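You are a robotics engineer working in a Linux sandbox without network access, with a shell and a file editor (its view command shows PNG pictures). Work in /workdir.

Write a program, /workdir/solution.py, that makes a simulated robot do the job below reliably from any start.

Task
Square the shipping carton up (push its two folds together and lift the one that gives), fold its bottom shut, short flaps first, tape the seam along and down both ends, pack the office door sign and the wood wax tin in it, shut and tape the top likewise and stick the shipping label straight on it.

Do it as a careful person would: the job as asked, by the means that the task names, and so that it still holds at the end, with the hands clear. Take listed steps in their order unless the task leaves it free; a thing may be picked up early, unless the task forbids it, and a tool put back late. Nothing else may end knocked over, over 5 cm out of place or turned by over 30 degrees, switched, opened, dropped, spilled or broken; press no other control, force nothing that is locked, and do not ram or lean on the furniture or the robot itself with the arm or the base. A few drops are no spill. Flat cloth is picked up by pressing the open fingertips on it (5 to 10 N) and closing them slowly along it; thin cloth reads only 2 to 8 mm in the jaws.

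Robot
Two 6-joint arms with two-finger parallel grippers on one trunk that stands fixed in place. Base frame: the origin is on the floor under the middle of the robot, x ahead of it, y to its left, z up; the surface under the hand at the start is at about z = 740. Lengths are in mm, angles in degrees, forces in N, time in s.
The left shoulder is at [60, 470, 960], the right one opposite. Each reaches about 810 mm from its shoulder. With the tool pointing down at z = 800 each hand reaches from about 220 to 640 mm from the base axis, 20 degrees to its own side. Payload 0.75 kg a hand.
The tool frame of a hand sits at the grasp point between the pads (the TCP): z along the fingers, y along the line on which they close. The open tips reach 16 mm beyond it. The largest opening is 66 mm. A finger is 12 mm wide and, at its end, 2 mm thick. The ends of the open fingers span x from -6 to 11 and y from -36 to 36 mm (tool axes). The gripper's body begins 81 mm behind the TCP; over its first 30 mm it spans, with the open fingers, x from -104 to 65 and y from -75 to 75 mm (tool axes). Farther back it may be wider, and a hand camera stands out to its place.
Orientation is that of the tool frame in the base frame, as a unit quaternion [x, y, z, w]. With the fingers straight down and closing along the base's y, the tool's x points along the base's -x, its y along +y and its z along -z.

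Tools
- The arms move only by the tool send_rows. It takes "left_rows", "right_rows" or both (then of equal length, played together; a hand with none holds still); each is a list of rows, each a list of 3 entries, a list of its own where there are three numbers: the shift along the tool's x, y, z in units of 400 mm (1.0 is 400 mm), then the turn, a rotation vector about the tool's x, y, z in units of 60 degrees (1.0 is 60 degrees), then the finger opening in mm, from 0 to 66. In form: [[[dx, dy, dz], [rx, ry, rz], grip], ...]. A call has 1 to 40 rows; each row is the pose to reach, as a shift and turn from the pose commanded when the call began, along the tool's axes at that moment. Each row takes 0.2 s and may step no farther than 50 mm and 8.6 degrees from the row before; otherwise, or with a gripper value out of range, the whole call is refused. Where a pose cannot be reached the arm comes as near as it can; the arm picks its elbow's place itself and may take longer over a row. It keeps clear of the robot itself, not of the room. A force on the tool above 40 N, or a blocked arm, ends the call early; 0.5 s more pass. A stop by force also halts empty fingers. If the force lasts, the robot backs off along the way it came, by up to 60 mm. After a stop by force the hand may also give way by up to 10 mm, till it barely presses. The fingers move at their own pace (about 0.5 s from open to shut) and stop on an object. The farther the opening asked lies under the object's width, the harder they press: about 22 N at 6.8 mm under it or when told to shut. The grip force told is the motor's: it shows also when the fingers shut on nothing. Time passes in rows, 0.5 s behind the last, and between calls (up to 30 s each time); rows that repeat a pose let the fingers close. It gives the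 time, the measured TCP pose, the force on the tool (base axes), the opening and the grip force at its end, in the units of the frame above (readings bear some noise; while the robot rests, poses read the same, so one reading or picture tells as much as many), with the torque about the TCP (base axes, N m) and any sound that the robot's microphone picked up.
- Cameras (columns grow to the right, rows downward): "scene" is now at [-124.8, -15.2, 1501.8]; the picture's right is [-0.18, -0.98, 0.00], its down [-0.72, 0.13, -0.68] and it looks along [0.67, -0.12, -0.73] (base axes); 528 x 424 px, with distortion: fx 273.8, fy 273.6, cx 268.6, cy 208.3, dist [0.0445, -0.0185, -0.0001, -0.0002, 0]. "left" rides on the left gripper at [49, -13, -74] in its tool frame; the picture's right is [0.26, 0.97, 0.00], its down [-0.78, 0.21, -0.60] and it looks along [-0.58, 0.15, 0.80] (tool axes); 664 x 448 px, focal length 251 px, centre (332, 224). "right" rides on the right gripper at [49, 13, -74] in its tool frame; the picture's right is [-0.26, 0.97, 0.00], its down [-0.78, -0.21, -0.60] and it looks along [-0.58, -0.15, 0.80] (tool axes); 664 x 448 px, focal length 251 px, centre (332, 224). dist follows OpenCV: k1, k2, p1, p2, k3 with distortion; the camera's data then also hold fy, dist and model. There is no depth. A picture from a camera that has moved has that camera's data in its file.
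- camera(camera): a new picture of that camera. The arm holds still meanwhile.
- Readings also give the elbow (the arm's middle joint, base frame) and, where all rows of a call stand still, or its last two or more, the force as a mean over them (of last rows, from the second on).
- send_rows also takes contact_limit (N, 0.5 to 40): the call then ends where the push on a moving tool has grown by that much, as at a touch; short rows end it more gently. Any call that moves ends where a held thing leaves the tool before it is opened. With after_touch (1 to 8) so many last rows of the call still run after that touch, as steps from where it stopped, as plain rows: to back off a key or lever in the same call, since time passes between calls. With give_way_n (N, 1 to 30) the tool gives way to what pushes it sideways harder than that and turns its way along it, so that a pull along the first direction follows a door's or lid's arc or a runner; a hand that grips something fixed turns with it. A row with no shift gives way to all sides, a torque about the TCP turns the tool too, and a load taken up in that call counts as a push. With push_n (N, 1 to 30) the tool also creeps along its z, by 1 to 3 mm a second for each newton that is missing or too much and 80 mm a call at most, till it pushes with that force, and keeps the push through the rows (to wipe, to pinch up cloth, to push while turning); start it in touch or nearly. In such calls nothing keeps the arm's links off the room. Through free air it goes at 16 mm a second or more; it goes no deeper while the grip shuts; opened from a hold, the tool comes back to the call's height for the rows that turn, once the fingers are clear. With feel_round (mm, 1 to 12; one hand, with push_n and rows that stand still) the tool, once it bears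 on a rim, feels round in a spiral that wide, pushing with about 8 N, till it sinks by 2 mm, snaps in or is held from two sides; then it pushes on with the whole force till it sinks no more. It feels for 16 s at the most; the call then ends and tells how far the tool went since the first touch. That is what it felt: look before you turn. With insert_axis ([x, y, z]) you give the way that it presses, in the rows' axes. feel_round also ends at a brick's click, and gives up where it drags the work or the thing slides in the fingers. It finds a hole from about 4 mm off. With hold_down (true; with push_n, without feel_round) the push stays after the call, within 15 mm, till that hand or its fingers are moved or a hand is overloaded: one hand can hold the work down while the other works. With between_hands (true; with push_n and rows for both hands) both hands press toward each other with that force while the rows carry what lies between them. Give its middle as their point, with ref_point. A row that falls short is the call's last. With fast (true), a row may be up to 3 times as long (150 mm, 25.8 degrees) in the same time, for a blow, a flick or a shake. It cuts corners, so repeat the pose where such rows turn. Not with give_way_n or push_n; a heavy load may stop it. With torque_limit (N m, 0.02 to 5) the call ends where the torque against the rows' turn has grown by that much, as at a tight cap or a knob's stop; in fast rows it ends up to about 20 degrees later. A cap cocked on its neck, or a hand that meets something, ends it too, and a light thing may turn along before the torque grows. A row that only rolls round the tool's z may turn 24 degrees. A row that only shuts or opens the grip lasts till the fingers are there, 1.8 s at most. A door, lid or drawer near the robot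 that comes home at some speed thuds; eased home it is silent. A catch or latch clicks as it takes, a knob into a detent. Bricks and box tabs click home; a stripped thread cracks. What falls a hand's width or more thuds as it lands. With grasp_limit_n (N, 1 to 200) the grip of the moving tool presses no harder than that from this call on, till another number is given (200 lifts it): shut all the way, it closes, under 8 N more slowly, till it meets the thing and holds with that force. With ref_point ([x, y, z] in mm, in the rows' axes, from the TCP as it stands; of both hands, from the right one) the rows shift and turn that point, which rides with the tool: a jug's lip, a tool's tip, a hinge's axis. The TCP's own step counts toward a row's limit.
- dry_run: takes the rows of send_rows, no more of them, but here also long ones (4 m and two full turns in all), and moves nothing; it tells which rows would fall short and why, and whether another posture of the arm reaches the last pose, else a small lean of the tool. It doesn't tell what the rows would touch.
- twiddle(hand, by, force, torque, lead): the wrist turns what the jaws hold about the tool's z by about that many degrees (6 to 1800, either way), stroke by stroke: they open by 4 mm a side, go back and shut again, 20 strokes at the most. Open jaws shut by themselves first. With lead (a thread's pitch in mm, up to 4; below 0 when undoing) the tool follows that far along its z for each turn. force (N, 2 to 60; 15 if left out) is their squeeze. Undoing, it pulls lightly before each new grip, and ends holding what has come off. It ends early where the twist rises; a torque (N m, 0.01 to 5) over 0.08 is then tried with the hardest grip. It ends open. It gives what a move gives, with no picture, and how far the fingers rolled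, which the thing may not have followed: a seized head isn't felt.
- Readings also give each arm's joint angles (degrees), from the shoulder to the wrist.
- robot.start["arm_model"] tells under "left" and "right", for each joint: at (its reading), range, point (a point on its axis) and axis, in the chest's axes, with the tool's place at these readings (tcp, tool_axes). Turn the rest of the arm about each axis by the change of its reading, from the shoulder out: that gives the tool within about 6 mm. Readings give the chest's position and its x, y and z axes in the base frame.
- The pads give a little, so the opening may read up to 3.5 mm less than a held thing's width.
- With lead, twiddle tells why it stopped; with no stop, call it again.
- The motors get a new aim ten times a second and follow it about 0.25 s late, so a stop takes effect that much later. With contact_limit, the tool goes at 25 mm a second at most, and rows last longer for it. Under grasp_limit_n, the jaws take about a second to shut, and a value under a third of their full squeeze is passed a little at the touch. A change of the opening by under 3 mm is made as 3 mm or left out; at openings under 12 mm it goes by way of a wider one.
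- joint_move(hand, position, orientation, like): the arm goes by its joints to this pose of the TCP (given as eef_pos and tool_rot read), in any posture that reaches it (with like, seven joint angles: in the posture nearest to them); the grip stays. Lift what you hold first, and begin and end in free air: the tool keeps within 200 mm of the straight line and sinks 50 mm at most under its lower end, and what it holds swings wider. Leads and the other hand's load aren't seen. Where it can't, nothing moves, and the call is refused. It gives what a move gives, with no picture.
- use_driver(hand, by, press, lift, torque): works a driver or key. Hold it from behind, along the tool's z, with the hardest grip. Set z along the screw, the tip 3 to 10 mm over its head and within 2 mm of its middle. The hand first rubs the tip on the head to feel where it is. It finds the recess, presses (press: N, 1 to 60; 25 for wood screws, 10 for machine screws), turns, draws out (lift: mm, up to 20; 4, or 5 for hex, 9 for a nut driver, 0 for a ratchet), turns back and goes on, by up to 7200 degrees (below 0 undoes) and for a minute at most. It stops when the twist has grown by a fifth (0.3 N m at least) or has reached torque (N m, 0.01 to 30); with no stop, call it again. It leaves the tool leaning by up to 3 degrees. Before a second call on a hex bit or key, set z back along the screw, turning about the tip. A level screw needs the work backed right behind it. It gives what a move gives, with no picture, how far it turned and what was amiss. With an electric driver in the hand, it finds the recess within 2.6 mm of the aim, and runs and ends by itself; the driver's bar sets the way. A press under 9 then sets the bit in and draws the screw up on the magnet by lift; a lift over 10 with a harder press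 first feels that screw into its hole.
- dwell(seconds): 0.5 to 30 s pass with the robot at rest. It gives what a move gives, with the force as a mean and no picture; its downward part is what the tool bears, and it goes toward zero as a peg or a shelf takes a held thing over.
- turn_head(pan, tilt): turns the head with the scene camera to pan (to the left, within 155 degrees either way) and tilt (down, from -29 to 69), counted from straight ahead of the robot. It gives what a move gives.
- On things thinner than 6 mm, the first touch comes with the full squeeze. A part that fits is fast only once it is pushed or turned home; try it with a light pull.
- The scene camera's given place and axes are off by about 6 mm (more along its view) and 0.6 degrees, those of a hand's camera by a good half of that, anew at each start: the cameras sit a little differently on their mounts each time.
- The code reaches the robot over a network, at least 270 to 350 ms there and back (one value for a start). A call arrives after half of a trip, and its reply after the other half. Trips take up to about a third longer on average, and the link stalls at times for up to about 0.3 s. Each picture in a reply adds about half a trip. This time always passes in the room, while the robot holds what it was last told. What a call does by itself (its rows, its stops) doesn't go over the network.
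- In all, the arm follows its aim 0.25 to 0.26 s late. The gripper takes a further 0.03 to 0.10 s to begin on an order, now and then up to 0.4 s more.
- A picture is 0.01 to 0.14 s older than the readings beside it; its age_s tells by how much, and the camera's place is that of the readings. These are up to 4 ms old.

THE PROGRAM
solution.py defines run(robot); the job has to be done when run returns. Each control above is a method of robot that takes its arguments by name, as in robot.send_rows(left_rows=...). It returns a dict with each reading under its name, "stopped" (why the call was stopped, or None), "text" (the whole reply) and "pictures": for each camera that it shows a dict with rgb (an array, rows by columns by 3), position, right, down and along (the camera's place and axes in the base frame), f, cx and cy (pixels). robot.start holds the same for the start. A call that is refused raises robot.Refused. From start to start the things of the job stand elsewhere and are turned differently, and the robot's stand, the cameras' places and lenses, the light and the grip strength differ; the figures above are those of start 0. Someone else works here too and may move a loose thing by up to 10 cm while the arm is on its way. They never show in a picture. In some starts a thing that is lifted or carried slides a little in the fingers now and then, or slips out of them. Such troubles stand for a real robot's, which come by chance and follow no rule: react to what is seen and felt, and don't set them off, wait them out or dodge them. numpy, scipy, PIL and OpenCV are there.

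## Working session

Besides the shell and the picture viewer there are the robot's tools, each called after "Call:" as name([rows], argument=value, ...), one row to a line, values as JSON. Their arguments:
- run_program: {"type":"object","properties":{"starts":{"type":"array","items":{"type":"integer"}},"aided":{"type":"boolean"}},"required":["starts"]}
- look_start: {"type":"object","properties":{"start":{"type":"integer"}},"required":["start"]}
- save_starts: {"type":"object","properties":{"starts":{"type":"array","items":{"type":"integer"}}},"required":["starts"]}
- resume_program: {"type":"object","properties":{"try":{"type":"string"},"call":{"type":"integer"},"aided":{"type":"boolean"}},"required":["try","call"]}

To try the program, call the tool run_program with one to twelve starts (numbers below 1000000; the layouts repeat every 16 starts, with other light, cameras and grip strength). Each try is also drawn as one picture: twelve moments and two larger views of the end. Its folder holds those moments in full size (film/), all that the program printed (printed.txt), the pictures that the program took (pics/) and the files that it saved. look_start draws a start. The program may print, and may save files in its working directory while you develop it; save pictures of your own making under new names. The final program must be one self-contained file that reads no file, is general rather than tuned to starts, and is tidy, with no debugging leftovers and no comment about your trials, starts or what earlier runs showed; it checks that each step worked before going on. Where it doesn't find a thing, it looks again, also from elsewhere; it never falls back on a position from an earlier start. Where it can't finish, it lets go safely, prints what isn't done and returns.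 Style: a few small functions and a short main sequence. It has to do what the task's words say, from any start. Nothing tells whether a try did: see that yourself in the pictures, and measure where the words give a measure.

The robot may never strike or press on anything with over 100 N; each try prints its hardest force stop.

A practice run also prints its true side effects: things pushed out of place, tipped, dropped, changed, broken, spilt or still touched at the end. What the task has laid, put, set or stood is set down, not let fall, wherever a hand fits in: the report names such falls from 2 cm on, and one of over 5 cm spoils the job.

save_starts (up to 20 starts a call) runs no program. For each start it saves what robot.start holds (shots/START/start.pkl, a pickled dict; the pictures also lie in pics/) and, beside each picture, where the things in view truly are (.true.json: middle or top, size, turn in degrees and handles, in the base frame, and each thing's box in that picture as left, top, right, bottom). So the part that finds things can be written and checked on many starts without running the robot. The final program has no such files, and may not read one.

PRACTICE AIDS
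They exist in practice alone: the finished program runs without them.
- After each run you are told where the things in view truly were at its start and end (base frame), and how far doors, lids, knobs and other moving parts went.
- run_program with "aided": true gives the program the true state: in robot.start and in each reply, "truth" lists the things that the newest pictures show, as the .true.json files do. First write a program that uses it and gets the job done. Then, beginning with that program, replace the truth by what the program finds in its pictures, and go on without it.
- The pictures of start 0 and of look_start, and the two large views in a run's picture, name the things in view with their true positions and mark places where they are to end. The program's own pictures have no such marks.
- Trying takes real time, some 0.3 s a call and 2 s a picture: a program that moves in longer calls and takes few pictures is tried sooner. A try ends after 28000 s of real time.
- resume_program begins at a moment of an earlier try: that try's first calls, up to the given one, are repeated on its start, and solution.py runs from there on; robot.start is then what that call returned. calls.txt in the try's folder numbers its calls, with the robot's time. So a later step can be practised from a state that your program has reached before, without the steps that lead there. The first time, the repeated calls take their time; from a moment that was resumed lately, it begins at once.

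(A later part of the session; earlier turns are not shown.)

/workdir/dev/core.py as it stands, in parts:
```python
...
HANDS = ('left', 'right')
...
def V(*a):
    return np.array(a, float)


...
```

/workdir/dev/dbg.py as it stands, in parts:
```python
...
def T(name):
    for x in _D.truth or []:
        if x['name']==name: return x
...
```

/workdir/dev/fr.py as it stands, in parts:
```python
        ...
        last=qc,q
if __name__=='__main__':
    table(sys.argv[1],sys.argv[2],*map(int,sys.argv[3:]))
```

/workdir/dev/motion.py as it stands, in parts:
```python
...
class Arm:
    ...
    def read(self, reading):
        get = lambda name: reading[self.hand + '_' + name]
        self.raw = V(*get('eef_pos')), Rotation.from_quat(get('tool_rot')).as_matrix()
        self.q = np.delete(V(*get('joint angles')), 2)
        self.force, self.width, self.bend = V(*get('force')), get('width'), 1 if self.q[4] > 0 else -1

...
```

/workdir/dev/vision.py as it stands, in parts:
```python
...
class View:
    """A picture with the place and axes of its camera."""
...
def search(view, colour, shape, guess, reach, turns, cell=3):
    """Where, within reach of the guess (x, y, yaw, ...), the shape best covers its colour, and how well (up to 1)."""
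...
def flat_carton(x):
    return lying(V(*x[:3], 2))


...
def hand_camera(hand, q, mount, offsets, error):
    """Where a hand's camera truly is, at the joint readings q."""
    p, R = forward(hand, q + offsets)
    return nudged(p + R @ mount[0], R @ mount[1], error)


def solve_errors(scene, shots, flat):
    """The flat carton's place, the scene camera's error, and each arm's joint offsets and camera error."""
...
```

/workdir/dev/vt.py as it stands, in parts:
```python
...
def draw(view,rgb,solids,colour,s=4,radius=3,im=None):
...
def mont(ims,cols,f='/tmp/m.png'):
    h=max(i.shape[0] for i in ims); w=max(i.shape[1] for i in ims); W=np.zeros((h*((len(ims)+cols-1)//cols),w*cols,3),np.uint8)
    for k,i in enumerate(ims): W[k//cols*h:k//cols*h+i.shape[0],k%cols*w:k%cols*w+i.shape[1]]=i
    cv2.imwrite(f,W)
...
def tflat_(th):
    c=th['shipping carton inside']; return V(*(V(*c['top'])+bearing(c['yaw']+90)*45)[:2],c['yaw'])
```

```bash
cd /workdir; cat dev/job.py
```

```text
# ---------------------------------------------------------------- the carton

PLATE = 185.0
REST = {'left': (V(220, 430, 1010), DOWN), 'right': (V(210, -490, 1010), DOWN)}


class Pose:
    """A place with level axes: u at the heading yaw, v to its left, z up."""

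    def __init__(self, x, y, yaw, z=TABLE):
        self.o, self.yaw = V(x, y, z), float(yaw)
        self.u, self.v = bearing(yaw), bearing(yaw + 90)

    def __call__(self, u, v=0.0, z=0.0):
        return self.o + self.u * u + self.v * v + Z * z

    def at(self, z):
        return Pose(*self.o[:2], self.yaw, z)

    def toward(self, other, t):
        x, y, z = self.o + (other.o - self.o) * t
        return Pose(x, y, self.yaw + (other.yaw - self.yaw) * t, z)

    def local(self, points):
        return (np.asarray(points) - self.o) @ np.column_stack([self.u, self.v, Z])

    def outline(self, u0, u1, v0, v1):
        corners = [self(u0, v0), self(u1, v0), self(u1, v1), self(u0, v1), self(u0, v0)]
        return np.vstack([np.linspace(a, b, int(norm(b - a) / 15) + 2) for a, b in zip(corners, corners[1:])])

    def gap(self, points, u0, u1, v0, v1):
        """Distance of the nearest point from a rectangle; negative inside."""
        u, v = self.local(points).T[:2]
        du, dv = np.maximum(u0 - u, u - u1), np.maximum(v0 - v, v - v1)
        return float((np.hypot(np.maximum(du, 0), np.maximum(dv, 0)) + np.minimum(np.maximum(du, dv), 0)).min())


def opening_tools(flat):
    return rot(flat.v, -33) @ frame(-Z, -flat.u), rot(flat.v, 33) @ frame(-Z, -flat.u)


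def opening_room(flat, things, edge):
    """The least clearance that opening the carton has where it lies."""
    left, right = opening_tools(flat)
    tube = flat.outline(-245, 260, -127, 127)
    reach = min(602 - norm(flat(u, -25, z) - 216 * R[:, 2] - SHOULDER[h])
                for h, u, z, R in (('left', -128, 0, left), ('right', 284, 0, right), ('right', -20, 75, right)))
    return min(flat.gap(things, -250, 260, -127, 127), flat.gap(things, 260, 410, -100, 0), tube[:, 0].min() - PLATE,
               min(flat(-140, -35)[0], flat(290, -35)[0]) - edge - 5, reach)


def opening_place(flat, things, edge):
    places = [Pose(x, y, yaw) for x in range(310, 520, 10) for y in range(-260, 30, 10) for yaw in range(-105, -59, 5)]
    return max(places, key=lambda p: min(opening_room(p, things, edge), 35) - norm(p(75) - flat(75)) / 40
               - abs(p.yaw - flat.yaw) / 8)


def drag(bot, flat, goal):
    """Slides the flat carton under the open fingertips."""
    def tools(hand, lean, roll):
        away = bearing(heading(flat(75) - SHOULDER[hand]))
        R = frame(-Z * cos(lean) + away * sin(lean), np.cross(Z, away) if lean else bearing(roll))
        return R, rot(Z, goal.yaw - flat.yaw) @ R

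    R, end = max((tools('right', *c) for c in ((0, flat.yaw + 180), (15, 0), (30, 0))),
                 key=lambda t: min(12, ease('right', [tip_at(flat(75), t[0]), tip_at(goal(75), t[1])])))
    bot.fly(right=tip_at(flat(75, 0, 55), R, 66))
    bot.touch('right', tip_at(flat(75, 0, -8), R))
    z = bot.right.aim[0][2] + TIP * R[2, 2] - TABLE - 2.5
    bot.move(right=[tip_at(flat(75, 0, z), R), tip_at(goal(75, 0, z), end)], step=15, turn=3, hold=2)
    bot.move(right=(bot.right.pose[0] + Z * 70,))


def square_up(bot, flat):
    """Pushes the folds together, lifts the right one and bends the tube past square, since it springs back."""
    u, left, right = flat.u, bot.left, bot.right
    RL, RR = opening_tools(flat)
    bot.fly(left=tip_at(flat(-128, -25, 90), RL, 0), right=tip_at(flat(284, -25, 90), RR, 14))
    bot.move(left=tip_at(flat(-128, -25, 24), RL), right=tip_at(flat(284, -25, 26), RR))
    bot.settle('left', 'right', tolerance=4, tries=1)
    bot.touch('left', tip_at(flat(-128, -25, -15), RL), 5)
    bot.touch('right', tip_at(flat(284, -25, -15), RR), 5)
    pl, pr = left.aim[0] - Z * 3, right.aim[0] - Z
    bot.move(left=[(pl + u * 15,), (pl + u * 32,)], right=[(pr - u * 20,), (pr - u * 58,)], step=5)
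    hinge = right.pose[0] - u * 150 - Z * 3
    bot.move(right=(right.aim[0] + Z * 28,), step=3)

    def arc(angle, lead, radius=150):
        return hinge + u * (radius * cos(angle) - lead) + Z * radius * sin(angle),

    bot.move(right=[arc(15, 25), arc(20, 20), arc(25, 16)], step=6)
    leaning = rot(flat.v, -12) @ RL
    bot.move(left=tip_at(pl + u * 22 + RL[:, 2] * TIP + Z * 3, leaning), right=[arc(a, 14) for a in (35, 45, 55, 65)], step=8)
    bot.move(right=[arc(75, 8, 149), arc(82, 8, 148), arc(89, 8, 147)], step=6)
    sent = right.sent
    bot.move(right=(None,), hold=6, push_n=12, insert_axis=list(sent[1].T @ -Z))
    p = left.aim[0]
    bot.move(left=[(p - u * 20 + Z * 6,), (p - u * 70 + Z * 60,), (p - u * 200 + Z * 220,)], step=12)
    for a in (120, 150):
        bot.move(right=[arc(k, 8, 147) for k in range(a - 27, a + 1, 3)], step=8)
    for a in (125, 100, 85):
        bot.move(right=[arc(k, 4, 149) for k in range(a + 20, a - 1, -5)], step=8)
    bot.move(right=[arc(80, 0, 165), arc(80, 0, 240)], step=10)
    bot.resync('right')


def clamp(place, roll, lean, gap, squeeze=0):
    """Both hands' poses with the open fingertips at the carton's end walls, rolled about its length."""
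    poses = {}
    for hand in HANDS:
        out, y = place.u * MIRROR[hand], rot(place.u, roll) @ place.v * MIRROR[hand]
        z, tip = -out * cos(lean) - Z * sin(lean), place.o + out * (114 + gap)
        poses[hand] = *loaded(hand, *tip_at(tip, frame(z - y * (y @ z), y))[:2], (-out * squeeze, tip)), 66
    return poses


def together(*stations):
    return {hand: [station[hand] for station in stations] for hand in HANDS}


def swivel(bot, box, yaw):
    """Turns the shut carton on the table between the fingertips."""
    start, goal = box.at(box.o[2] - 40), Pose(*box.o[:2], yaw, box.o[2] - 40)
    bot.fly(**clamp(start.at(start.o[2] + 100), 180, 70, 35))
    bot.move(**clamp(start, 180, 56, 24))
    bot.settle(*HANDS, tolerance=4, tries=2)
    bot.move(**together(*[clamp(start.toward(goal, t), 180, 56, 4) for t in np.linspace(0, 1, 7)]), step=10, turn=3)
    bot.move(**together(clamp(goal, 180, 56, 30), clamp(goal.at(goal.o[2] + 100), 180, 56, 70)), step=15)


def turn_over(bot, box, goal):
    """Takes the carton between both hands and sets it on its taped bottom. The tips only hold square to a wall."""
    start, high, goal = box.at(box.o[2] - 70), goal.at(TABLE + 175), goal.at(TABLE + 70)
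    bot.fly(**clamp(start.at(start.o[2] + 90), -25, 20, 60))
    bot.move(**clamp(start.at(start.o[2] + 8), -25, 7, 20))
    bot.settle(*HANDS, tolerance=3, tries=2)
    bot.move(**together(clamp(start, -25, 7, 0), clamp(start, -25, 7, 0, 11)), step=6, hold=1)
    bot.picture('scene')
    bot.move(**together(clamp(start.at(start.o[2] + 40), -25, 7, 0, 11), clamp(high, -25, 7, 0, 11)), step=15, turn=4)
    bot.picture('scene')
    for a in (-25, 65):
        bot.move(**together(*[clamp(high, a + roll, 7, 0, 11) for roll in range(10, 91, 10)]), turn=5)
        bot.picture('scene')
    bot.move(**clamp(goal.at(goal.o[2] + 25), 155, 7, 0, 11), step=15)
    bot.move(**clamp(goal.at(goal.o[2] - 14), 155, 7, 0, 11), step=4)
    bot.picture('scene')
    bot.move(**together(clamp(goal, 155, 7, 0), clamp(goal.at(goal.o[2] + 8), 155, 7, 25)), step=8)
    bot.move(**clamp(goal.at(goal.o[2] + 180), 155, 30, 70))


def stand_up(bot, tube, shift, goal):
    """Pinches the upper long flap at the near end and lets the carton hang from it, that end up."""
    def path(hand, flip, spin):
        def at(t, up=0, back=0, grip=0):
            pitch = 90 * min(1, t / .65)
            axes = rot(Z, tube.yaw + spin * t) @ rot(X, -pitch)
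            centre = (tube.o + (goal.o - tube.o) * t) * V(1, 1, 0) + Z * (TABLE + np.interp(t, (0, .2, .55, .8, 1), (77, 150, 172, 150, 140)))
            bend = np.interp(t, (0, .1, 1), (8, 15, 15))
            p = centre + axes @ (V(shift, -50, 75) + rot(X, -bend) @ V(0, -66, 0))
            z = axes @ rot(X, -np.interp(t, (0, .2), (25, 15))) @ Y
            return p + Z * up - z * back, frame(z, np.cross(axes[:, 0], z) * flip), grip
        return [at(0, 70, 70, 60), at(0, -4, 50, 60), at(0, -4, 0, 60), at(0, 4)] + [at(t) for t in np.linspace(0, 1, 16)[1:]]

    turn = wrap(goal.yaw - tube.yaw, 180)
    options = [(h, path(h, flip, spin)) for h in HANDS for flip in (1, -1) for spin in (turn, turn - 180, turn + 180)]
    P_(np.round([ease(*o) for o in options]))
    hand, way = max(options, key=lambda o: ease(*o))
    if bot is None:
        return
    arm = bot.arms[hand]
    bot.fly(**{hand: way[0]})
    bot.move(**{hand: way[1]})
    bot.settle(hand, tolerance=3, tries=2)
    bot.move(**{hand: way[2]}, step=12)
    bot.picture(hand)
    bot.move(**{hand: way[3]}, hold=3)
    bot.picture(hand)
    bot.move(**{hand: way[4:9]}, step=20, turn=5)
    bot.picture('scene')
    bot.move(**{hand: way[9:]}, step=20, turn=5)
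    bot.picture('scene'); full()
    p, R = arm.aim
    level = rot(np.cross(R[:, 2], -Z), 12) @ R
    bot.move(**{hand: (p - Z * (14 - arm.miss()[2]) + (level - R)[:, 2] * 66 * -1, level)}, step=4, turn=2)
    bot.move(**{hand: (None, None, 40)}, hold=2)
    bot.move(**{hand: (arm.aim[0] + Z * 60,)})


def true_up(bot, box, angle, goal, over):
    """Pinches both short flaps, bends the carton past square and back, and sets it down at the goal."""
    def at(place, angle, z, grip):
        w = bearing(place.yaw + angle)
        return {h: (place(112 * MIRROR[h], 0, z) - w * 45 * MIRROR[h], frame(-Z, np.cross(w, Z) * flips[h]), grip) for h in HANDS}

    def path(*stations):
        return {h: [at(*s)[h] for s in stations] for h in HANDS}

    z = 100
    options = {}
    for flip in (1, -1):
        flips = dict.fromkeys(HANDS, flip)
        options[flip] = {h: ease(h, p) for h, p in path((box, angle, z + 60, 0), (goal, 90, z, 0), (goal, over, z, 0)).items()}
    P_(options)
    flips = {h: max(options, key=lambda f: options[f][h]) for h in HANDS}
    bot.fly(**at(box, angle, z + 70, 50))
    bot.move(**at(box, angle, z, 50))
    bot.settle(*HANDS, tolerance=4, tries=1)
    bot.move(**at(box, angle, z, 0), hold=3)
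    bot.move(**path((box, angle, z + 10, 0), (goal, 90, z + 10, 0)), step=10, turn=4)
    for a in np.arange(110, over + 1, 10):
        bot.move(**at(goal, a, z + 10, 0), turn=4)
    bot.picture('scene')
    bot.move(**path(*[(goal, a, z + 10, 0) for a in np.linspace(over, 90, 8)], (goal, 90, z, 0)), step=5, turn=4)
    bot.move(**at(goal, 90, z, 40), hold=2)
    bot.move(**at(goal, 90, z + 70, 40))


def leaning(box, hand, lean):
    """Tool axes that lean back along the carton toward the hand's side, closing across it, camera up."""
    return frame(-Z * cos(lean) - box.u * MIRROR[hand] * sin(lean), box.v * MIRROR[hand])


def on_long_flaps(box, angle, side, radius=58, push=0):
    """Both hands' shut fingertips on the outside (side 1) or inside (-1) of the long flaps, folded in by that angle."""
    v, z = 75 - radius * sin(angle) + 6 * side * cos(angle), radius * cos(angle) + 5 * side * sin(angle)
    lean, apart = (np.interp(v, (20, 35, 65), values) for values in ((42, 35, 25), (12, 0, -10)))
    force = (box.v * cos(min(angle, 90)), Z * sin(min(angle, 90)))
    return {h: pushing(h, box(apart * MIRROR[h], -v * MIRROR[h], z - 4), leaning(box, h, lean),
                       (force[0] * MIRROR[h] - force[1]) * push * side, 0) for h in HANDS}


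def spread_flaps(bot, box):
    """Bends the long flaps outward, so that a hand fits in between."""
    bot.fly(**on_long_flaps(box, 8, -1, 140))
    bot.move(**on_long_flaps(box, 18, -1, 55))
    bot.settle(*HANDS, tolerance=4, tries=1)
    for a in (-20, -45, -70):
        bot.move(**together(*[on_long_flaps(box, k, -1, 52, 4) for k in (a + 15, a)]), step=8)
    bot.picture('scene')
    bot.move(**together(on_long_flaps(box, -30, -1, 60), on_long_flaps(box, 0, -1, 80), on_long_flaps(box, 0, -1, 170)), step=15)


def pack(bot, box, thing, side, width):
    """Sets a thing down in the carton, beside its middle line."""
    R = frame(-Z * cos(14) + thing.u * sin(14), thing.v)
    bot.fly(left=(thing(0, 0, 120), R, 66))
    bot.move(left=(thing(0, 0, 55),))
    bot.settle('left')
    bot.move(left=(thing(0, 0, 23),), step=10)
    bot.move(left=(None, None, 0), hold=3)
    bot.move(left=(thing(0, 0, 250),))
    level = frame(-Z * cos(14) + box.u * sin(14), box.v)
    tilted = rot(box.u, 16 * side) @ level
    bot.move(left=(box(3, 0, 125), level))
    bot.move(left=(box(3, 0, 20), level))
    bot.settle('left', tolerance=3, tries=1)
    bot.picture('scene'); bot.picture('left')
    bot.move(left=[(box(3, 14 * side, -15), rot(box.u, 8 * side) @ level), (box(3, 31 * side, -45), tilted)], step=8, turn=3)
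    bot.picture('left')
    bot.touch('left', (box(3, 31 * side, -82), tilted), 6)
    bot.picture('scene'); bot.picture('left'); P_(T('office door sign'), T('wood wax tin'))
    bot.move(left=(None, None, width + 9), hold=2)
    bot.move(left=[(box(3, 24 * side, -35), tilted), (box(3, 0, 20), level), (box(3, 0, 130), level)], step=12, turn=4)
    bot.picture('left'); P_(T('office door sign'), T('wood wax tin'))


def carry(bot, box, goal):
    """Moves the open carton by its short flaps."""
    def at(place, z, grip):
        return {h: (place(109 * MIRROR[h], 0, z), frame(-Z, -place.u * MIRROR[h]), grip) for h in HANDS}

    bot.fly(**at(box, 120, 56))
    bot.move(**at(box, 46, 56))
    bot.settle(*HANDS, tolerance=4, tries=1)
    bot.move(**at(box, 46, 0), hold=3)
    bot.move(**together(*[at(box.toward(goal, t), 62, 0) for t in (0, .33, .67, 1)]), step=12, turn=4)
    bot.move(**at(goal, 43, 0), step=5)
    bot.move(**at(goal, 43, 40), hold=2)
    bot.move(**at(goal, 120, 40))


def fold_short_flaps(bot, box):
    """Holds both short flaps far past level for a while, so that they spring back no higher than level."""
    def at(u, z, lean=0, push=0):
        tips = {h: box(u * MIRROR[h], 0, z - 8) for h in HANDS}
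        return {h: pushing(h, tips[h], leaning(box, h, lean), box.u * MIRROR[h] * push, 0) for h in HANDS}

    arc = [(112 - 53 * sin(a) + 7 * cos(a), 53 * cos(a) + 4 * sin(a), 12 - a / 6) for a in (0, 30, 45, 60, 75)]
    bot.fly(**at(146, 130, 12))
    bot.move(**at(146, 55, 12))
    bot.settle(*HANDS, tolerance=4, tries=1)
    bot.move(**together(*[at(*p) for p in arc + [(74, -10), (76, -30), (83, -43, -3, 4)]]), step=8)
    bot.call('dwell', seconds=9)
    bot.move(**together(at(78, -30), at(80, 60), at(100, 140, 12)), step=20)


def shut_long_flaps(bot, box):
    """Folds both long flaps down and leaves the left hand pressing on both, astride the seam."""
    bot.fly(**on_long_flaps(box, -22, 1, 150))
    bot.move(**together(on_long_flaps(box, -35, 1, 110), on_long_flaps(box, -48, 1, 72)))
    bot.settle(*HANDS, tolerance=4, tries=1)
    for st in (((-20, 2), (0, 4)), ((20, 6),), ((40, 6),), ((60, 6),), ((80, 4), (102, 0))):
        bot.move(**together(*[on_long_flaps(box, a, 1, push=push) for a, push in st]), step=7)
    bot.picture('scene')
    R = leaning(box, 'left', 38)
    bot.move(left=[tip_at(box(-42, 20, 6), R), tip_at(box(-55, 0, 6), R, 44)], step=6, hold=1)
    bot.settle('left', tolerance=3, tries=2)
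    bot.picture('left')
    bot.move(left=pushing('left', box(-55, 0, -3), R, -Z * 14), step=6)
    bot.move(right=tip_at(box(90, -30, 120), leaning(box, 'right', 38)))


ROLLER = V(141.5, -50.5, 0)


class Taper:
    """The tape gun in the right hand."""

    def __init__(self, bot, box):
        self.bot, self.box, self.bias = bot, box, np.zeros(3)
        self.measure()

    def measure(self):
        pitch, x, z = tgrip(self.bot)
        self.axes, self.point = rot(Y, -pitch) @ frame(-Z, -Y), V(x, -17, z)

    def pose(self, u, z, slope, along=0, up=0):
        """The tool's pose with the roller at (u, z) on the seam, pushing with (along, up), the gun rising at that slope."""
        box = self.box
        x, y = box.u * cos(slope) - Z * sin(slope), box.u * sin(slope) + Z * cos(slope)
        G, roller = np.column_stack([x, y, np.cross(x, y)]), box(u, 0, z)
        p = roller + G @ (self.point - ROLLER)
        p, R = loaded('right', p, G @ self.axes, (box.u * along + Z * up, roller), (Z * 5, p + (roller - p) * .42))
        return p + box(*self.bias) - box.o, R

    def roller(self):
        p, R = self.bot.right.pose
        return self.box.local(p + R @ self.axes.T @ (ROLLER - self.point))

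    def go(self, *station, fix=(0, .7, 0), step=6, turn=3, hold=0):
        self.bot.move(right=self.pose(*station), step=step, turn=turn, hold=hold)
        self.bias -= (self.roller() - V(station[0], 0, station[1])) * V(*fix)
        P_('    roller', self.roller(), tgrip(self.bot))
        return self.roller()


def gun_grasp(gun):
    return gun(-43.4, -17, 23), rot(gun.v, -33) @ frame(-Z, -gun.v)


def take_gun(bot, gun):
    p, R = gun_grasp(gun)
    bot.fly(right=(p + Z * 110, R, 56))
    bot.move(right=(p + Z * 35,))
    bot.settle('right')
    bot.move(right=(p,), step=10)
    bot.move(right=(None, None, 0), hold=4)
    bot.move(right=[(p + Z * 60,), (p + Z * 280,)], step=15)


def return_gun(bot, gun):
    p, R = gun_grasp(gun)
    bot.fly(right=(p + Z * 280, R))
    bot.move(right=(p + Z * 90,), step=20)
    bot.move(right=(p + Z * 2,), step=6, hold=1)
    bot.move(right=(None, None, 56), hold=2)
    bot.move(right=(p + Z * 130,))


def hold_aside(bot, box):
    """Moves the left hand off the seam, to hold the carton down by the far flap."""
    R = frame(-Z + bearing(box.yaw - 65), -bearing(box.yaw + 25))
    p = bot.left.pose[0]
    bot.move(left=[(p + Z * 40,), (p + Z * 60 - box.u * 40 + box.v * 100,)], step=20)
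    bot.fly(left=tip_at(box(0, 62, 50), R, 0))
    bot.move(left=tip_at(box(0, 54, 14), R))
    bot.settle('left', tolerance=3, tries=1)
    bot.move(left=loaded('left', *tip_at(box(0, 54, -3), R)[:2], (-Z * 14, box(0, 54))), step=6)


def lay_tape(bot, box, push=7):
    """Rolls the tape up the far end wall, along the seam and down the near end wall."""
    gun = Taper(bot, box)
    bot.fly(right=gun.pose(200, 60, 100))
    bot.picture('right')
    gun.measure()
    gun.go(155, -38, 135, fix=(.5, .8, .8), step=20, turn=6)
    bot.picture('right')
    gun.go(122, -38, 135, -push, fix=(0, .7, .5), hold=1)
    wall = gun.go(122, -4, 130, -push)[0]
    for z in range(14, 60, 8):
        if gun.go(120, z, 118, -push)[0] < wall - 8:
            break
    gun.bias[2] *= .5
    gun.go(104, 12, 100, 0, -push)
    gun.go(40, 12, 80, 0, -push)
    bot.picture('scene'); bot.picture('right')
    hold_aside(bot, box)
    gun.go(-40, 12, 70, 0, -push)
    top = gun.go(-100, 12, 55, 0, -push)[2]
    for u in range(-118, -165, -8):
        if gun.go(u, 12, 42, 0, -push)[2] < top - 9:
            break
    gun.go(-122, -2, 30, push)
    gun.go(-122, -55, 28, push)
    bot.picture('scene'); bot.picture('right')
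    bot.move(right=[gun.pose(*s) for s in ((-150, -55, 28), (-175, -45, 40), (-170, 10, 55), (-120, 70, 70))], step=15)
    bot.move(left=(bot.left.pose[0] + Z * 90,))
```

```bash
cd /workdir; cat dev/dbg.py; echo ------; cat dev/m2.py; echo -----; cat dev/vt.py; echo -----; cat dev/mk.py; cat dev/v.sh; cat dev/show.py
```

```text
# ---------------------------------------------------------------- DEV ONLY
import pickle as _pk, base64 as _b64
np.set_printoptions(precision=1, suppress=True, linewidth=170)
class _D: n=0; log={}; out=open('log.txt','w'); pics=[]; bot=None; truth=None; S={}; verbose=True
def P_(*a): print(*a,file=_D.out,flush=True)
def T(name):
    for x in _D.truth or []:
        if x['name']==name: return x
def tstate():
    o=[]
    for x in _D.truth or []:
        n=x['name']
        if n.startswith('shipping carton'):
            n=''.join(w[0] for w in n.split()[2:]) if 'back' not in n else 'B'+''.join(w[0] for w in n.split()[3:])
            if 'now' in x:
                if abs(x['now'])>1: o.append('%s=%.0f'%(n,x['now']))
            elif n=='': o.insert(0,'C%s y%.0f t%s'%([int(v) for v in x['centre']],x['yaw'],x.get('tilt')))
        elif n=='red tape gun' and x.get('tilt',0)+abs(x['centre'][2]-769)>0: o.append('G%s y%.0f t%s'%([int(v) for v in x['centre']],x['yaw'],x.get('tilt')))
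    return ' '.join(sorted(o))
def _mark():
    _D.log[_D.n]=_pk.dumps(({h:a.__dict__ for h,a in _D.bot.arms.items()},_D.S,_D.n))
    _pk.dump(_D.log,open('states.pkl','wb'))
_call=Bot.call
def call(self,name,**a):
    _D.bot=self
    if _D.n and (_D.n not in _D.log or True): _mark()
    r=_call(self,name,**a); _D.n+=1
    if r.get('truth'): _D.truth=r['truth']
    if name=='camera':
        _D.pics.append((_D.n,a['camera'],{k:v for k,v in r['pictures'][a['camera']].items() if k!='rgb'},{h:dict(x.__dict__) for h,x in self.arms.items()},_D.truth))
        _pk.dump(_D.pics,open('pics.pkl','wb')); cv2.imwrite('p%03d_%s.png'%(_D.n,a['camera']),r['pictures'][a['camera']]['rgb'][:,:,::-1])
        P_('#%d pic %s'%(_D.n,a['camera']),tstate()); _mark()
    ex=[l for l in r['text'].split('\n') if not l.startswith(('left_','right_','chest','head','clock','left joints','right joints','taken','stops so','stopped'))]
    if ex: P_('   !',' | '.join(ex)[:300])
    return r
Bot.call=call
_play=Bot.play
def play(self,dense,options):
    r=_play(self,dense,options); _mark()
    s='#%d %.0fs'%(_D.n,self.reply['clock'])
    for h in dense:
        a=self.arms[h]; m=-a.miss()
        s+=' %s%s e%s%s F%s w%.1f'%(h[0].upper(),a.pose[0].round().astype(int),m[:3].round().astype(int),m[3:].round().astype(int),a.force.round().astype(int),a.width)
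    st=self.reply['stopped']
    P_(s,('STOP '+st[11:75]) if st else '',tstate())
    return r
Bot.play=play
def begin(robot):
    st=robot.start; extra=0
    if 'left_eef_pos' not in st:
        st=robot.dwell(seconds=.5); extra=1
        class W:
            start=st
            def __getattr__(s,k): return getattr(r0,k)
        r0=robot; robot=W()
    b=Bot(robot); _D.bot=b; _D.truth=st.get('truth')
    if globals().get('RESUME'):
        arms,S,_D.n=_pk.loads(_b64.b64decode(RESUME)); _D.S.update(S); _D.n+=extra
        for h in HANDS: b.arms[h].__dict__.update(arms[h])
    return b
def cframe():
    c=T('shipping carton inside'); u=bearing(c['yaw']); v=np.cross(Z,u)
    return V(*c['top'][:2],740)+v*45,u,v
def ang():
    for n in ('left wall','right wall','back wall'):
        x=T('shipping carton '+n)
        if x: return x['now'] if n!='back wall' else 180-x['now']
def gun_in_tool(b):
    g=T('red tape gun')
    if not g or 'handles' not in g: return
    p,R=b.right.pose; C=R.T@(V(*g['centre'])-p); H=R.T@(V(*g['handles'][0])-p); d=C-H
    P_('    gun C',C,'H',H,'ang %.1f side %.1f'%(np.degrees(np.arctan2(d[2],abs(d[0]))),np.degrees(np.arcsin(d[1]/norm(d)))),'gf',b.reply.get('right_grasp_force'))
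KNOWN={(415,-100):{'right':(-0.8,0.43,-1.0,1.46,1.9,-1.63),'left':(1.36,1.0,-.15,-3.79,.88,3.93)},
 8:{'left':(.35,-.91,.65,1.13,-2.81,2.28),'right':(.79,-.66,.72,-1.66,-1.16,1.87)},
 12:{'left':(.11,-.2,-1.26,-.23,.18,-1.42),'right':(0,-2.09,1.46,2.06,-2.58,4.48)}}
KNOWN[9]=KNOWN[(415,-100)]
def known(b,s):
    for h,a in b.arms.items(): a.offsets=V(*KNOWN[s][h]); a.adopt(a.sent)
def full():
    for x in _D.truth or []:
        if x['name'].startswith('shipping'): P_('     ',{k:v for k,v in x.items() if k not in('box','moves','shut_open')})
def tpose(name):
    x=_D.S[name]=T(name) or _D.S.get(name); return Pose(*x['centre'][:2],x['yaw'])
def tflat():
    o,u,v=cframe(); return Pose(o[0],o[1],heading(u))
def tgrip(b):
    g=T('red tape gun')
    if g and 'handles' in g:
        p,R=b.right.pose; C=R.T@(V(*g['centre'])-p); H=R.T@(V(*g['handles'][0])-p); d=C-H
        pitch=np.degrees(np.arctan2(d[2],d[0])); A=rot(Y,-pitch)@frame(-Z,-Y); q=-(A@C)
        _D.S['grip']=V(pitch,q[0],q[2])
    return _D.S['grip']
CAMP={'left':V(49,-13,-74),'right':V(49,13,-74)}
def camaxes(h):
    s=1 if h=='left' else -1
    a=unit(V(-.58,.15*s,.8)); r=unit(V(.26*s,.97,0)); r=unit(r-a*(r@a)); return np.column_stack([r,np.cross(a,r),a])
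def dview(h,eye,target,up):
    a=unit(target-eye); r=unit(np.cross(a,up)); R=np.column_stack([r,np.cross(a,r),a])@camaxes(h).T
    return eye-R@CAMP[h],R
def tbox(z=921,near=-40):
    c=T('shipping carton inside')
    if c: return Pose(*c['top'][:2],near+wrap(c['yaw']-near,180),z)
    W={n:T('shipping carton'+n) for n in ('',' back wall',' left wall',' right wall')}
    a,b=(W[''],W[' back wall']) if W[''] and W[' back wall'] else (W[' left wall'],W[' right wall'])
    o=(V(*a['centre'])+V(*b['centre']))/2; yaw=W['']['yaw'] if W[''] else heading(V(*a['centre'])-V(*b['centre']))
    return Pose(o[0],o[1],near+wrap(yaw-near,180),z)
def look(b,h,eye,target):
    opts=[]
    for a in range(0,360,30):
        d=unit(target-eye); up=rot(d,a)@unit(np.cross(d,Y+X*.1)); p=dview(h,eye,target,up); opts.append((min(ease(h,[p]),20)+min(p[0][2]-TIP-780,0)+min((p[0]+p[1]@V(-104,0,-95))[2]-800,0)-norm(turn_of(p[1].T@b.arms[h].aim[1]))/30,p))
    e,p=max(opts,key=lambda o:o[0]); P_('look',e,p[0])
    if e>-3: b.fly(**{h:p}); b.picture(h)
------
def run(robot):
    b=begin(robot); rest={h:(*REST[h],0) for h in HANDS}
    b.fly(**rest); pic=b.picture('scene'); scene=View(pic)
    m,flat=search(scene,'card',flat_carton,V(450,-120,-90),260,range(-60,61,4)); P_(m,flat)
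    for k in range(8):
        goals={h:survey_pose(h,k,Pose(*flat)(75)) for h in HANDS}; goals={h:g for h,g in goals.items() if g}
        b.fly(**goals)
        for h in goals: b.picture(h)
    b.fly(**rest); b.picture('scene')
-----
import sys,glob,json,pickle,os,time; sys.path.insert(0,'/workdir/dev')
exec(''.join(open('/workdir/dev/'+p).read() for p in ['core.py','vision.py']))
np.set_printoptions(precision=1,suppress=True,linewidth=170)
def draw(view,rgb,solids,colour,s=4,radius=3,im=None):
    S=[view.sees(q) for q in solids]; w,n=view.outline(S); P=view.pixels(w@np.vstack(S)); e=view.edges(S,colour,radius)[2]
    if not len(P): return np.zeros((10,10,3),np.uint8)
    a=np.clip(P.min(0)-10,0,V(*rgb.shape[1::-1])-20).astype(int); b=np.clip(P.max(0)+10,a+10,rgb.shape[1::-1]).astype(int)
    s=s/max(b-a) if s>20 else s
    im=cv2.resize(np.ascontiguousarray(rgb[a[1]:b[1],a[0]:b[0],::-1]),None,fx=s,fy=s,interpolation=cv2.INTER_CUBIC)
    for pts,col in((P,(0,255,0)),(e,(255,0,255))):
        for p in pts: cv2.circle(im,tuple(((p-a+.5)*s-.5).round().astype(int).tolist()),1 if col[0]==0 else 0,col,-1)
    return im
def mont(ims,cols,f='/tmp/m.png'):
    h=max(i.shape[0] for i in ims); w=max(i.shape[1] for i in ims); W=np.zeros((h*((len(ims)+cols-1)//cols),w*cols,3),np.uint8)
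    for k,i in enumerate(ims): W[k//cols*h:k//cols*h+i.shape[0],k%cols*w:k%cols*w+i.shape[1]]=i
    cv2.imwrite(f,W)
def truths(d):
    th={}
    for f in glob.glob(d+'/pics/000*.true.json'):
        for x in json.load(open(f))['things']: th[x['name']]=x
    return th
def tflat_(th):
    c=th['shipping carton inside']; return V(*(V(*c['top'])+bearing(c['yaw']+90)*45)[:2],c['yaw'])
-----
import sys,glob,pickle,base64,os
# mk.py main.py [run call]
a=sys.argv[1:]
open('/workdir/solution.py','w').write('def run(robot): raise SystemExit("build failed")')
parts=[p for p in open('/workdir/dev/parts.txt').read().split()]
src=''.join(open('/workdir/dev/'+p).read() for p in parts+['dbg.py',a[0]])
if len(a)>1:
    run=sorted(glob.glob('/workdir/runs/'+a[1]+'*'))[-1]
    src+='\nRESUME=%r\n'%base64.b64encode(pickle.load(open(run+'/states.pkl','rb'))[int(a[2])]).decode()
    print(run)
open('/workdir/solution.py','w').write(src); compile(src,'s','exec')
r=$(ls -d /workdir/runs/$1* | tail -1)
cat $r/log.txt | sed "s/ Bw=[0-9]*//; s/ rw=[0-9]*//; s/ [Bflr]bf=\(89\|9[0-5]\)//g; s/array//g; s/ w0.0//g; s/ w6[56].[0-9]//g; s/\]\[[-0-9 ]*\] F/] F/g; s/np.float64//g; s/ C\[[^t]*t9[01]//; s/'size': \[[^]]*\], //g; s/, 'box': \[[^]]*\]//g; s/ G\[[^t]*t[0-9]*//; s/ lw=88//" | grep -v "pic " | cut -c1-${2:-200}
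cat $r/printed.txt | tail -8
import sys,glob,os,pickle,numpy as np
from PIL import Image, ImageDraw
sys.path.insert(0,'/workdir/dev'); from ov import proj
# show.py [run] [slice|n1,n2] [cols] [scale]
a=sys.argv[1:]
runs=sorted(glob.glob('/workdir/runs/*'))
run=runs[-1] if not a or a[0]=='-' else [r for r in runs if a[0] in os.path.basename(r)][-1]
ps=pickle.load(open(run+'/pics.pkl','rb'))
if len(a)>1 and a[1]!='-':
    ps=eval('ps[%s]'%a[1]) if ':' in a[1] else [p for p in ps if p[0] in [int(x) for x in a[1].split(',')]]
cols=int(a[2]) if len(a)>2 else 3; sc=float(a[3]) if len(a)>3 else 0.7
w,h=int(664*sc),int(448*sc)
W=Image.new('RGB',(w*cols,h*((len(ps)+cols-1)//cols)))
for k,(n,name,c,*_) in enumerate(ps):
    im=Image.open(run+'/p%03d_%s.png'%(n,name)).convert('RGB').point(lambda v:255*(v/255)**.8)
    if name=='scene':
        u,v=proj(c,[[float(os.environ.get('CX',400)),float(os.environ.get('CY',-130)),float(os.environ.get('CZ',880))]])[0]; s=c['f']*float(os.environ.get('ZM',.45))
        im=im.crop((int(u-s),int(v-s*.675),int(u+s),int(v+s*.675)))
    elif c['down'][2]>0: im=im.rotate(180)
    im=im.resize((w,h),Image.LANCZOS)
    ImageDraw.Draw(im).text((3,3),'%d %s'%(n,name),fill=(255,255,0))
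    W.paste(im,((k%cols)*w,(k//cols)*h))
W.save('/tmp/m.png'); print(run,len(ps))
```

View /workdir/start0/pics/000_scene.png

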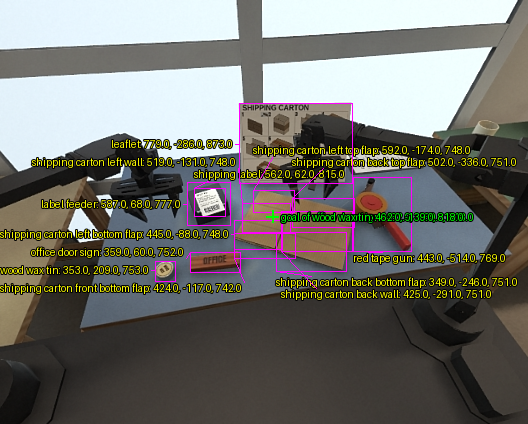

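Call:
run_program(starts=[8,9,12,6], aided=true)

```text
start 8: the program ran to its end; ended at 98 s after 39 calls; force stops 0; side effects: none; picture: runs/063_start8/film.png
truly, at the start (base frame, mm): shipping carton middle [401.0, -87.0, 742.0], turned -72.0 degrees; office door sign middle [406.0, 142.0, 752.0], turned -7.0 degrees; shipping carton inside top [358.0, -101.0, 818.0], turned -72.0 degrees; wood wax tin middle [423.0, 258.0, 753.0], turned -49.0 degrees; shipping label middle [599.0, 179.0, 815.0], turned -117.0 degrees; shipping carton left bottom flap middle [309.0, -80.0, 748.0], turned to 0.0 degrees (shut 90.0, open 0.0); shipping carton front bottom flap middle [316.0, -115.0, 742.0], turned to 0.0 degrees (shut 90.0, open 0.0); shipping carton left wall middle [390.0, -54.0, 748.0], turned to 2.0 degrees (shut 90.0, open 0.0); shipping carton left top flap middle [470.0, -27.0, 748.0], turned to 0.0 degrees (shut 90.0, open 0.0); shipping carton back bottom flap middle [363.0, -257.0, 751.0], turned to 0.0 degrees (shut 90.0, open 0.0); shipping carton front top flap middle [485.0, -59.0, 742.0], turned to 0.0 degrees (shut 90.0, open 0.0); shipping carton back wall middle [448.0, -229.0, 751.0], turned to 178.0 degrees (shut 90.0, open 0.0); label feeder middle [622.0, 167.0, 777.0], turned -117.0 degrees; shipping carton back top flap middle [532.0, -202.0, 751.0], turned to 0.0 degrees (shut 90.0, open 0.0)
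truly, at the end (base frame, mm): office door sign middle [406.0, 142.0, 752.0], turned -7.0 degrees; shipping carton inside top [358.0, -101.0, 818.0], turned -72.0 degrees; wood wax tin middle [423.0, 258.0, 753.0], turned -49.0 degrees; shipping label middle [599.0, 179.0, 815.0], turned -117.0 degrees; shipping carton right bottom flap middle [378.0, -289.0, 744.0], turned to -0.0 degrees (shut 90.0, open 0.0); shipping carton back bottom flap middle [363.0, -257.0, 751.0], turned to 0.0 degrees (shut 90.0, open 0.0); red tape gun middle [507.0, -455.0, 769.0], turned -4.0 degrees; shipping carton back wall middle [448.0, -229.0, 751.0], turned to 178.0 degrees (shut 90.0, open 0.0)
truly, parts that move: shipping carton left bottom flap turns from 90 (shut) to 0 (open) degrees: 0 at the start, 0 to 0 on the way, 0 at the end; shipping carton front bottom flap turns from 90 (shut) to 0 (open) degrees: 0 at the start, 0 to 0 on the way, 0 at the end; shipping carton left wall turns from 90 (shut) to 0 (open) degrees: 2 at the start, 2 to 2 on the way, 2 at the end; shipping carton left top flap turns from 90 (shut) to 0 (open) degrees: 0 at the start, 0 to 0 on the way, 0 at the end; shipping carton back bottom flap turns from 90 (shut) to 0 (open) degrees: 0 at the start, 0 to 0 on the way, 0 at the end; shipping carton front top flap turns from 90 (shut) to 0 (open) degrees: 0 at the start, 0 to 0 on the way, 0 at the end; shipping carton back wall turns from 90 (shut) to 0 (open) degrees: 178 at the start, 178 to 178 on the way, 178 at the end; shipping carton back top flap turns from 90 (shut) to 0 (open) degrees: 0 at the start, 0 to 0 on the way, 0 at the end

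start 9: the program ran to its end; ended at 100 s after 39 calls; force stops 0; side effects: none; picture: runs/063_start9/film.png
truly, at the start (base frame, mm): shipping carton middle [415.0, -100.0, 742.0], turned -73.0 degrees; office door sign middle [335.0, 72.0, 752.0], turned 10.0 degrees; shipping carton inside top [373.0, -113.0, 818.0], turned -73.0 degrees; wood wax tin middle [390.0, 204.0, 753.0], turned 66.0 degrees; shipping label middle [545.0, 128.0, 815.0], turned -69.0 degrees; shipping carton left bottom flap middle [324.0, -92.0, 748.0], turned to 0.0 degrees (shut 90.0, open 0.0); shipping carton front bottom flap middle [330.0, -126.0, 742.0], turned to 0.0 degrees (shut 90.0, open 0.0); shipping carton left wall middle [405.0, -67.0, 748.0], turned to 2.0 degrees (shut 90.0, open 0.0); shipping carton back bottom flap middle [374.0, -270.0, 751.0], turned to 0.0 degrees (shut 90.0, open 0.0); shipping carton back wall middle [459.0, -244.0, 751.0], turned to 178.0 degrees (shut 90.0, open 0.0); shipping carton left top flap middle [486.0, -42.0, 748.0], turned to 0.0 degrees (shut 90.0, open 0.0); shipping carton front top flap middle [500.0, -74.0, 742.0], turned to 0.0 degrees (shut 90.0, open 0.0); shipping carton back top flap middle [544.0, -218.0, 751.0], turned to 0.0 degrees (shut 90.0, open 0.0); label feeder middle [569.0, 138.0, 777.0], turned -69.0 degrees; red tape gun middle [476.0, -457.0, 769.0], turned 11.0 degrees
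truly, at the end (base frame, mm): office door sign middle [335.0, 72.0, 752.0], turned 10.0 degrees; shipping carton inside top [373.0, -113.0, 818.0], turned -73.0 degrees; wood wax tin middle [390.0, 204.0, 753.0], turned 66.0 degrees; shipping label middle [545.0, 128.0, 815.0], turned -69.0 degrees; shipping carton right bottom flap middle [388.0, -302.0, 744.0], turned to -0.0 degrees (shut 90.0, open 0.0); shipping carton back bottom flap middle [374.0, -270.0, 751.0], turned to 0.0 degrees (shut 90.0, open 0.0); red tape gun middle [476.0, -457.0, 769.0], turned 11.0 degrees; shipping carton back wall middle [459.0, -244.0, 751.0], turned to 178.0 degrees (shut 90.0, open 0.0)
truly, parts that move: shipping carton left bottom flap turns from 90 (shut) to 0 (open) degrees: 0 at the start, 0 to 0 on the way, 0 at the end; shipping carton front bottom flap turns from 90 (shut) to 0 (open) degrees: 0 at the start, 0 to 0 on the way, 0 at the end; shipping carton left wall turns from 90 (shut) to 0 (open) degrees: 2 at the start, 2 to 2 on the way, 2 at the end; shipping carton back bottom flap turns from 90 (shut) to 0 (open) degrees: 0 at the start, 0 to 0 on the way, 0 at the end; shipping carton back wall turns from 90 (shut) to 0 (open) degrees: 178 at the start, 178 to 178 on the way, 178 at the end; shipping carton left top flap turns from 90 (shut) to 0 (open) degrees: 0 at the start, 0 to 0 on the way, 0 at the end; shipping carton front top flap turns from 90 (shut) to 0 (open) degrees: 0 at the start, 0 to 0 on the way, 0 at the end; shipping carton back top flap turns from 90 (shut) to 0 (open) degrees: 0 at the start, 0 to 0 on the way, 0 at the end

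start 12: the program ran to its end; ended at 99 s after 40 calls; force stops 0; side effects: none; picture: runs/063_start12/film.png
truly, at the start (base frame, mm): shipping carton middle [420.0, -105.0, 742.0], turned -90.0 degrees; office door sign middle [384.0, 41.0, 752.0], turned 176.0 degrees; shipping carton inside top [375.0, -105.0, 818.0], turned -90.0 degrees; wood wax tin middle [342.0, 157.0, 753.0], turned -52.0 degrees; shipping label middle [520.0, 160.0, 815.0], turned -90.0 degrees; shipping carton back wall middle [420.0, -255.0, 751.0], turned to 178.0 degrees (shut 90.0, open 0.0); shipping carton back bottom flap middle [331.0, -255.0, 751.0], turned to 0.0 degrees (shut 90.0, open 0.0); shipping carton back top flap middle [509.0, -255.0, 751.0], turned to 0.0 degrees (shut 90.0, open 0.0); shipping carton front bottom flap middle [331.0, -105.0, 742.0], turned to 0.0 degrees (shut 90.0, open 0.0); shipping carton left wall middle [420.0, -70.0, 748.0], turned to 2.0 degrees (shut 90.0, open 0.0); shipping carton front top flap middle [509.0, -105.0, 742.0], turned to 0.0 degrees (shut 90.0, open 0.0); shipping carton left bottom flap middle [335.0, -70.0, 748.0], turned to 0.0 degrees (shut 90.0, open 0.0); shipping carton left top flap middle [505.0, -70.0, 748.0], turned to 0.0 degrees (shut 90.0, open 0.0); label feeder middle [546.0, 160.0, 777.0], turned -90.0 degrees; red tape gun middle [439.0, -516.0, 769.0], turned 10.0 degrees; leaflet middle [779.0, -180.0, 873.0], turned -90.0 degrees
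truly, at the end (base frame, mm): shipping carton middle [420.0, -105.0, 742.0], turned -90.0 degrees; office door sign middle [384.0, 41.0, 752.0], turned 176.0 degrees; shipping carton inside top [375.0, -105.0, 818.0], turned -90.0 degrees; wood wax tin middle [342.0, 157.0, 753.0], turned -52.0 degrees; shipping label middle [520.0, 160.0, 815.0], turned -90.0 degrees; red tape gun middle [439.0, -516.0, 769.0], turned 10.0 degrees; shipping carton right bottom flap middle [335.0, -290.0, 744.0], turned to -0.0 degrees (shut 90.0, open 0.0); shipping carton back bottom flap middle [331.0, -255.0, 751.0], turned to 0.0 degrees (shut 90.0, open 0.0); shipping carton right wall middle [420.0, -290.0, 744.0], turned to 2.0 degrees (shut 90.0, open 0.0); shipping carton back wall middle [420.0, -255.0, 751.0], turned to 178.0 degrees (shut 90.0, open 0.0)
truly, parts that move: shipping carton back wall turns from 90 (shut) to 0 (open) degrees: 178 at the start, 178 to 178 on the way, 178 at the end; shipping carton back bottom flap turns from 90 (shut) to 0 (open) degrees: 0 at the start, 0 to 0 on the way, 0 at the end; shipping carton back top flap turns from 90 (shut) to 0 (open) degrees: 0 at the start, 0 to 0 on the way, 0 at the end; shipping carton front bottom flap turns from 90 (shut) to 0 (open) degrees: 0 at the start, 0 to 0 on the way, 0 at the end; shipping carton left wall turns from 90 (shut) to 0 (open) degrees: 2 at the start, 2 to 2 on the way, 2 at the end; shipping carton front top flap turns from 90 (shut) to 0 (open) degrees: 0 at the start, 0 to 0 on the way, 0 at the end; shipping carton left bottom flap turns from 90 (shut) to 0 (open) degrees: 0 at the start, 0 to 0 on the way, 0 at the end; shipping carton left top flap turns from 90 (shut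) to 0 (open) degrees: 0 at the start, 0 to 0 on the way, 0 at the end

start 6: the program ran to its end; ended at 112 s after 41 calls; force stops 0; side effects: none; picture: runs/063_start6/film.png
truly, at the start (base frame, mm): office door sign middle [460.0, -29.0, 752.0], turned -26.0 degrees; shipping carton inside top [504.0, -234.0, 818.0], turned -108.0 degrees; wood wax tin middle [385.0, 156.0, 753.0], turned 91.0 degrees; shipping label middle [550.0, 151.0, 815.0], turned -115.0 degrees; shipping carton back bottom flap middle [415.0, -363.0, 751.0], turned to 0.0 degrees (shut 90.0, open 0.0); shipping carton back wall middle [500.0, -391.0, 751.0], turned to 178.0 degrees (shut 90.0, open 0.0); shipping carton front bottom flap middle [462.0, -221.0, 742.0], turned to 0.0 degrees (shut 90.0, open 0.0); label feeder middle [574.0, 140.0, 777.0], turned -115.0 degrees; shipping carton left bottom flap middle [476.0, -189.0, 748.0], turned to 0.0 degrees (shut 90.0, open 0.0); shipping carton left wall middle [557.0, -215.0, 748.0], turned to 2.0 degrees (shut 90.0, open 0.0); shipping carton back top flap middle [585.0, -418.0, 751.0], turned to 0.0 degrees (shut 90.0, open 0.0); shipping carton front top flap middle [631.0, -276.0, 742.0], turned to 0.0 degrees (shut 90.0, open 0.0); shipping carton left top flap middle [638.0, -241.0, 748.0], turned to 0.0 degrees (shut 90.0, open 0.0); red tape gun middle [534.0, -641.0, 769.0], turned 24.0 degrees
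truly, at the end (base frame, mm): shipping carton middle [546.0, -248.0, 742.0], turned -108.0 degrees; office door sign middle [460.0, -29.0, 752.0], turned -26.0 degrees; shipping carton inside top [504.0, -234.0, 818.0], turned -108.0 degrees; wood wax tin middle [385.0, 156.0, 753.0], turned 91.0 degrees; shipping label middle [550.0, 151.0, 815.0], turned -115.0 degrees; shipping carton back bottom flap middle [415.0, -363.0, 751.0], turned to 0.0 degrees (shut 90.0, open 0.0); shipping carton back wall middle [500.0, -391.0, 751.0], turned to 178.0 degrees (shut 90.0, open 0.0); red tape gun middle [534.0, -641.0, 769.0], turned 24.0 degrees
truly, parts that move: shipping carton back bottom flap turns from 90 (shut) to 0 (open) degrees: 0 at the start, 0 to 0 on the way, 0 at the end; shipping carton back wall turns from 90 (shut) to 0 (open) degrees: 178 at the start, 178 to 178 on the way, 178 at the end; shipping carton front bottom flap turns from 90 (shut) to 0 (open) degrees: 0 at the start, 0 to 0 on the way, 0 at the end; shipping carton left bottom flap turns from 90 (shut) to 0 (open) degrees: 0 at the start, 0 to 0 on the way, 0 at the end; shipping carton left wall turns from 90 (shut) to 0 (open) degrees: 2 at the start, 2 to 2 on the way, 2 at the end; shipping carton back top flap turns from 90 (shut) to 0 (open) degrees: 0 at the start, 0 to 0 on the way, 0 at the end; shipping carton front top flap turns from 90 (shut) to 0 (open) degrees: 0 at the start, 0 to 0 on the way, 0 at the end; shipping carton left top flap turns from 90 (shut) to 0 (open) degrees: 0 at the start, 0 to 0 on the way, 0 at the end
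```

```bash
cd /workdir; cat > dev/c1.py <<'EOF'
from vt import *
exec(open('/workdir/dev/motion.py').read())
def load(run):
    ps=pickle.load(open(run+'/pics.pkl','rb')); out=[]
    for n,name,c,arms,truth in ps:
        c=dict(c); c['rgb']=cv2.imread(run+'/p%03d_%s.png'%(n,name))[:,:,::-1]; out.append((n,name,c,arms,truth))
    return out
def shots_of(ps):
    S=[]
    for n,name,c,arms,truth in ps:
        if name=='scene': continue
        v=View(c); a=arms[name]; p,R=a['raw']; v.rgb=c['rgb']
        S.append((v,name,a['q'],(R.T@(v.eye-p),R.T@v.axes)))
    return S
if __name__=='__main__':
  for run in sys.argv[1:]:
    ps=load(run); scene=View(ps[0][2]); S=shots_of(ps); th={x['name']:x for x in ps[0][4]}
    m,flat=search(scene,'card',flat_carton,V(450,-120,-90),260,range(-60,61,4))
    t=time.time(); x,cnt=solve_errors(scene,S,flat); print(run,time.time()-t,cnt)
    print(' flat',x[:3],'true',tflat_(th),'scene',x[3:9]); print(x[9:].reshape(2,12))
    ims=[]
    for v,h,q,mount in S:
        v.eye,v.axes=hand_camera(h,q,mount,*x[9:].reshape(2,2,6)[HANDS.index(h)]); ims.append(draw(v,v.rgb,flat_carton(x),'card',s=330))
    mont(ims,5)
EOF
cd dev; python3 c1.py ../runs/063_start6 ../runs/063_start8 ../runs/063_start12 ../runs/063_start9
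```

```text
../runs/063_start6 1.6429944038391113 [107, 96, 71, 158, 109, 114, 111, 114, 120, 143, 94, 122, 120, 91, 168, 166, 81]
 flat [ 542.3 -246.7 -108.3] true [ 546.8 -247.9 -108. ] scene [-2.5  0.5 -5.6  0.6 -0.  -0.3]
[[-0.6  0.   0.1  2.3  0.7 -2.9 -2.   2.9 -6.3 -0.2  0.2  0.2]
 [-0.8 -0.1 -0.3  2.5  2.6  5.6 -0.2 -1.4  4.1  0.   0.1  0.2]]
../runs/063_start8 1.70328688621521 [104, 141, 79, 115, 44, 93, 93, 81, 98, 102, 86, 115, 102, 110, 119, 120, 128]
 flat [405.5 -93.  -72.2] true [400.8 -87.1 -72. ] scene [ 0.8  1.6 -3.2 -0.1  0.2  0.8]
[[-0.3 -0.4  0.4  2.2 -2.8  0.8 -2.1  0.2 -6.6  0.2  0.3  0.2]
 [-0.4 -0.2  0.1 -1.4 -0.7  1.6 -0.9  0.5  2.4 -0.1  0.3  0.2]]
../runs/063_start12 1.5947678089141846 [126, 115, 93, 112, 61, 85, 79, 98, 112, 118, 85, 138, 111, 80, 92, 127, 112]
 flat [425.7 -97.6 -89.3] true [ 420. -105.  -90.] scene [ 0.7  0.7  7.4  0.1 -0.5 -0.5]
[[-0.6  0.  -0.1 -0.5  0.7 -1.1  0.5 -1.7  0.7 -0.1  0.1  0.1]
 [ 0.  -0.4 -0.1  2.1 -2.2  3.9 -3.6 -0.1  2.4 -0.  -0.   0.1]]
../runs/063_start9 1.7378342151641846 [113, 129, 67, 122, 48, 112, 78, 88, 103, 125, 97, 120, 142, 105, 95, 113, 144]
 flat [ 415.1 -101.6  -73.4] true [416.  -99.8 -73. ] scene [ 2.2  1.  -1.2  0.2  0.3  0.2]
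[[ 1.   0.  -0.  -3.   0.5  3.1 -0.9 -0.6 -7.9 -0.1  0.3  0.2]
 [-0.6 -0.1 -0.4  1.3  2.2 -0.8  4.3  2.   4.8  0.   0.2  0. ]]
```

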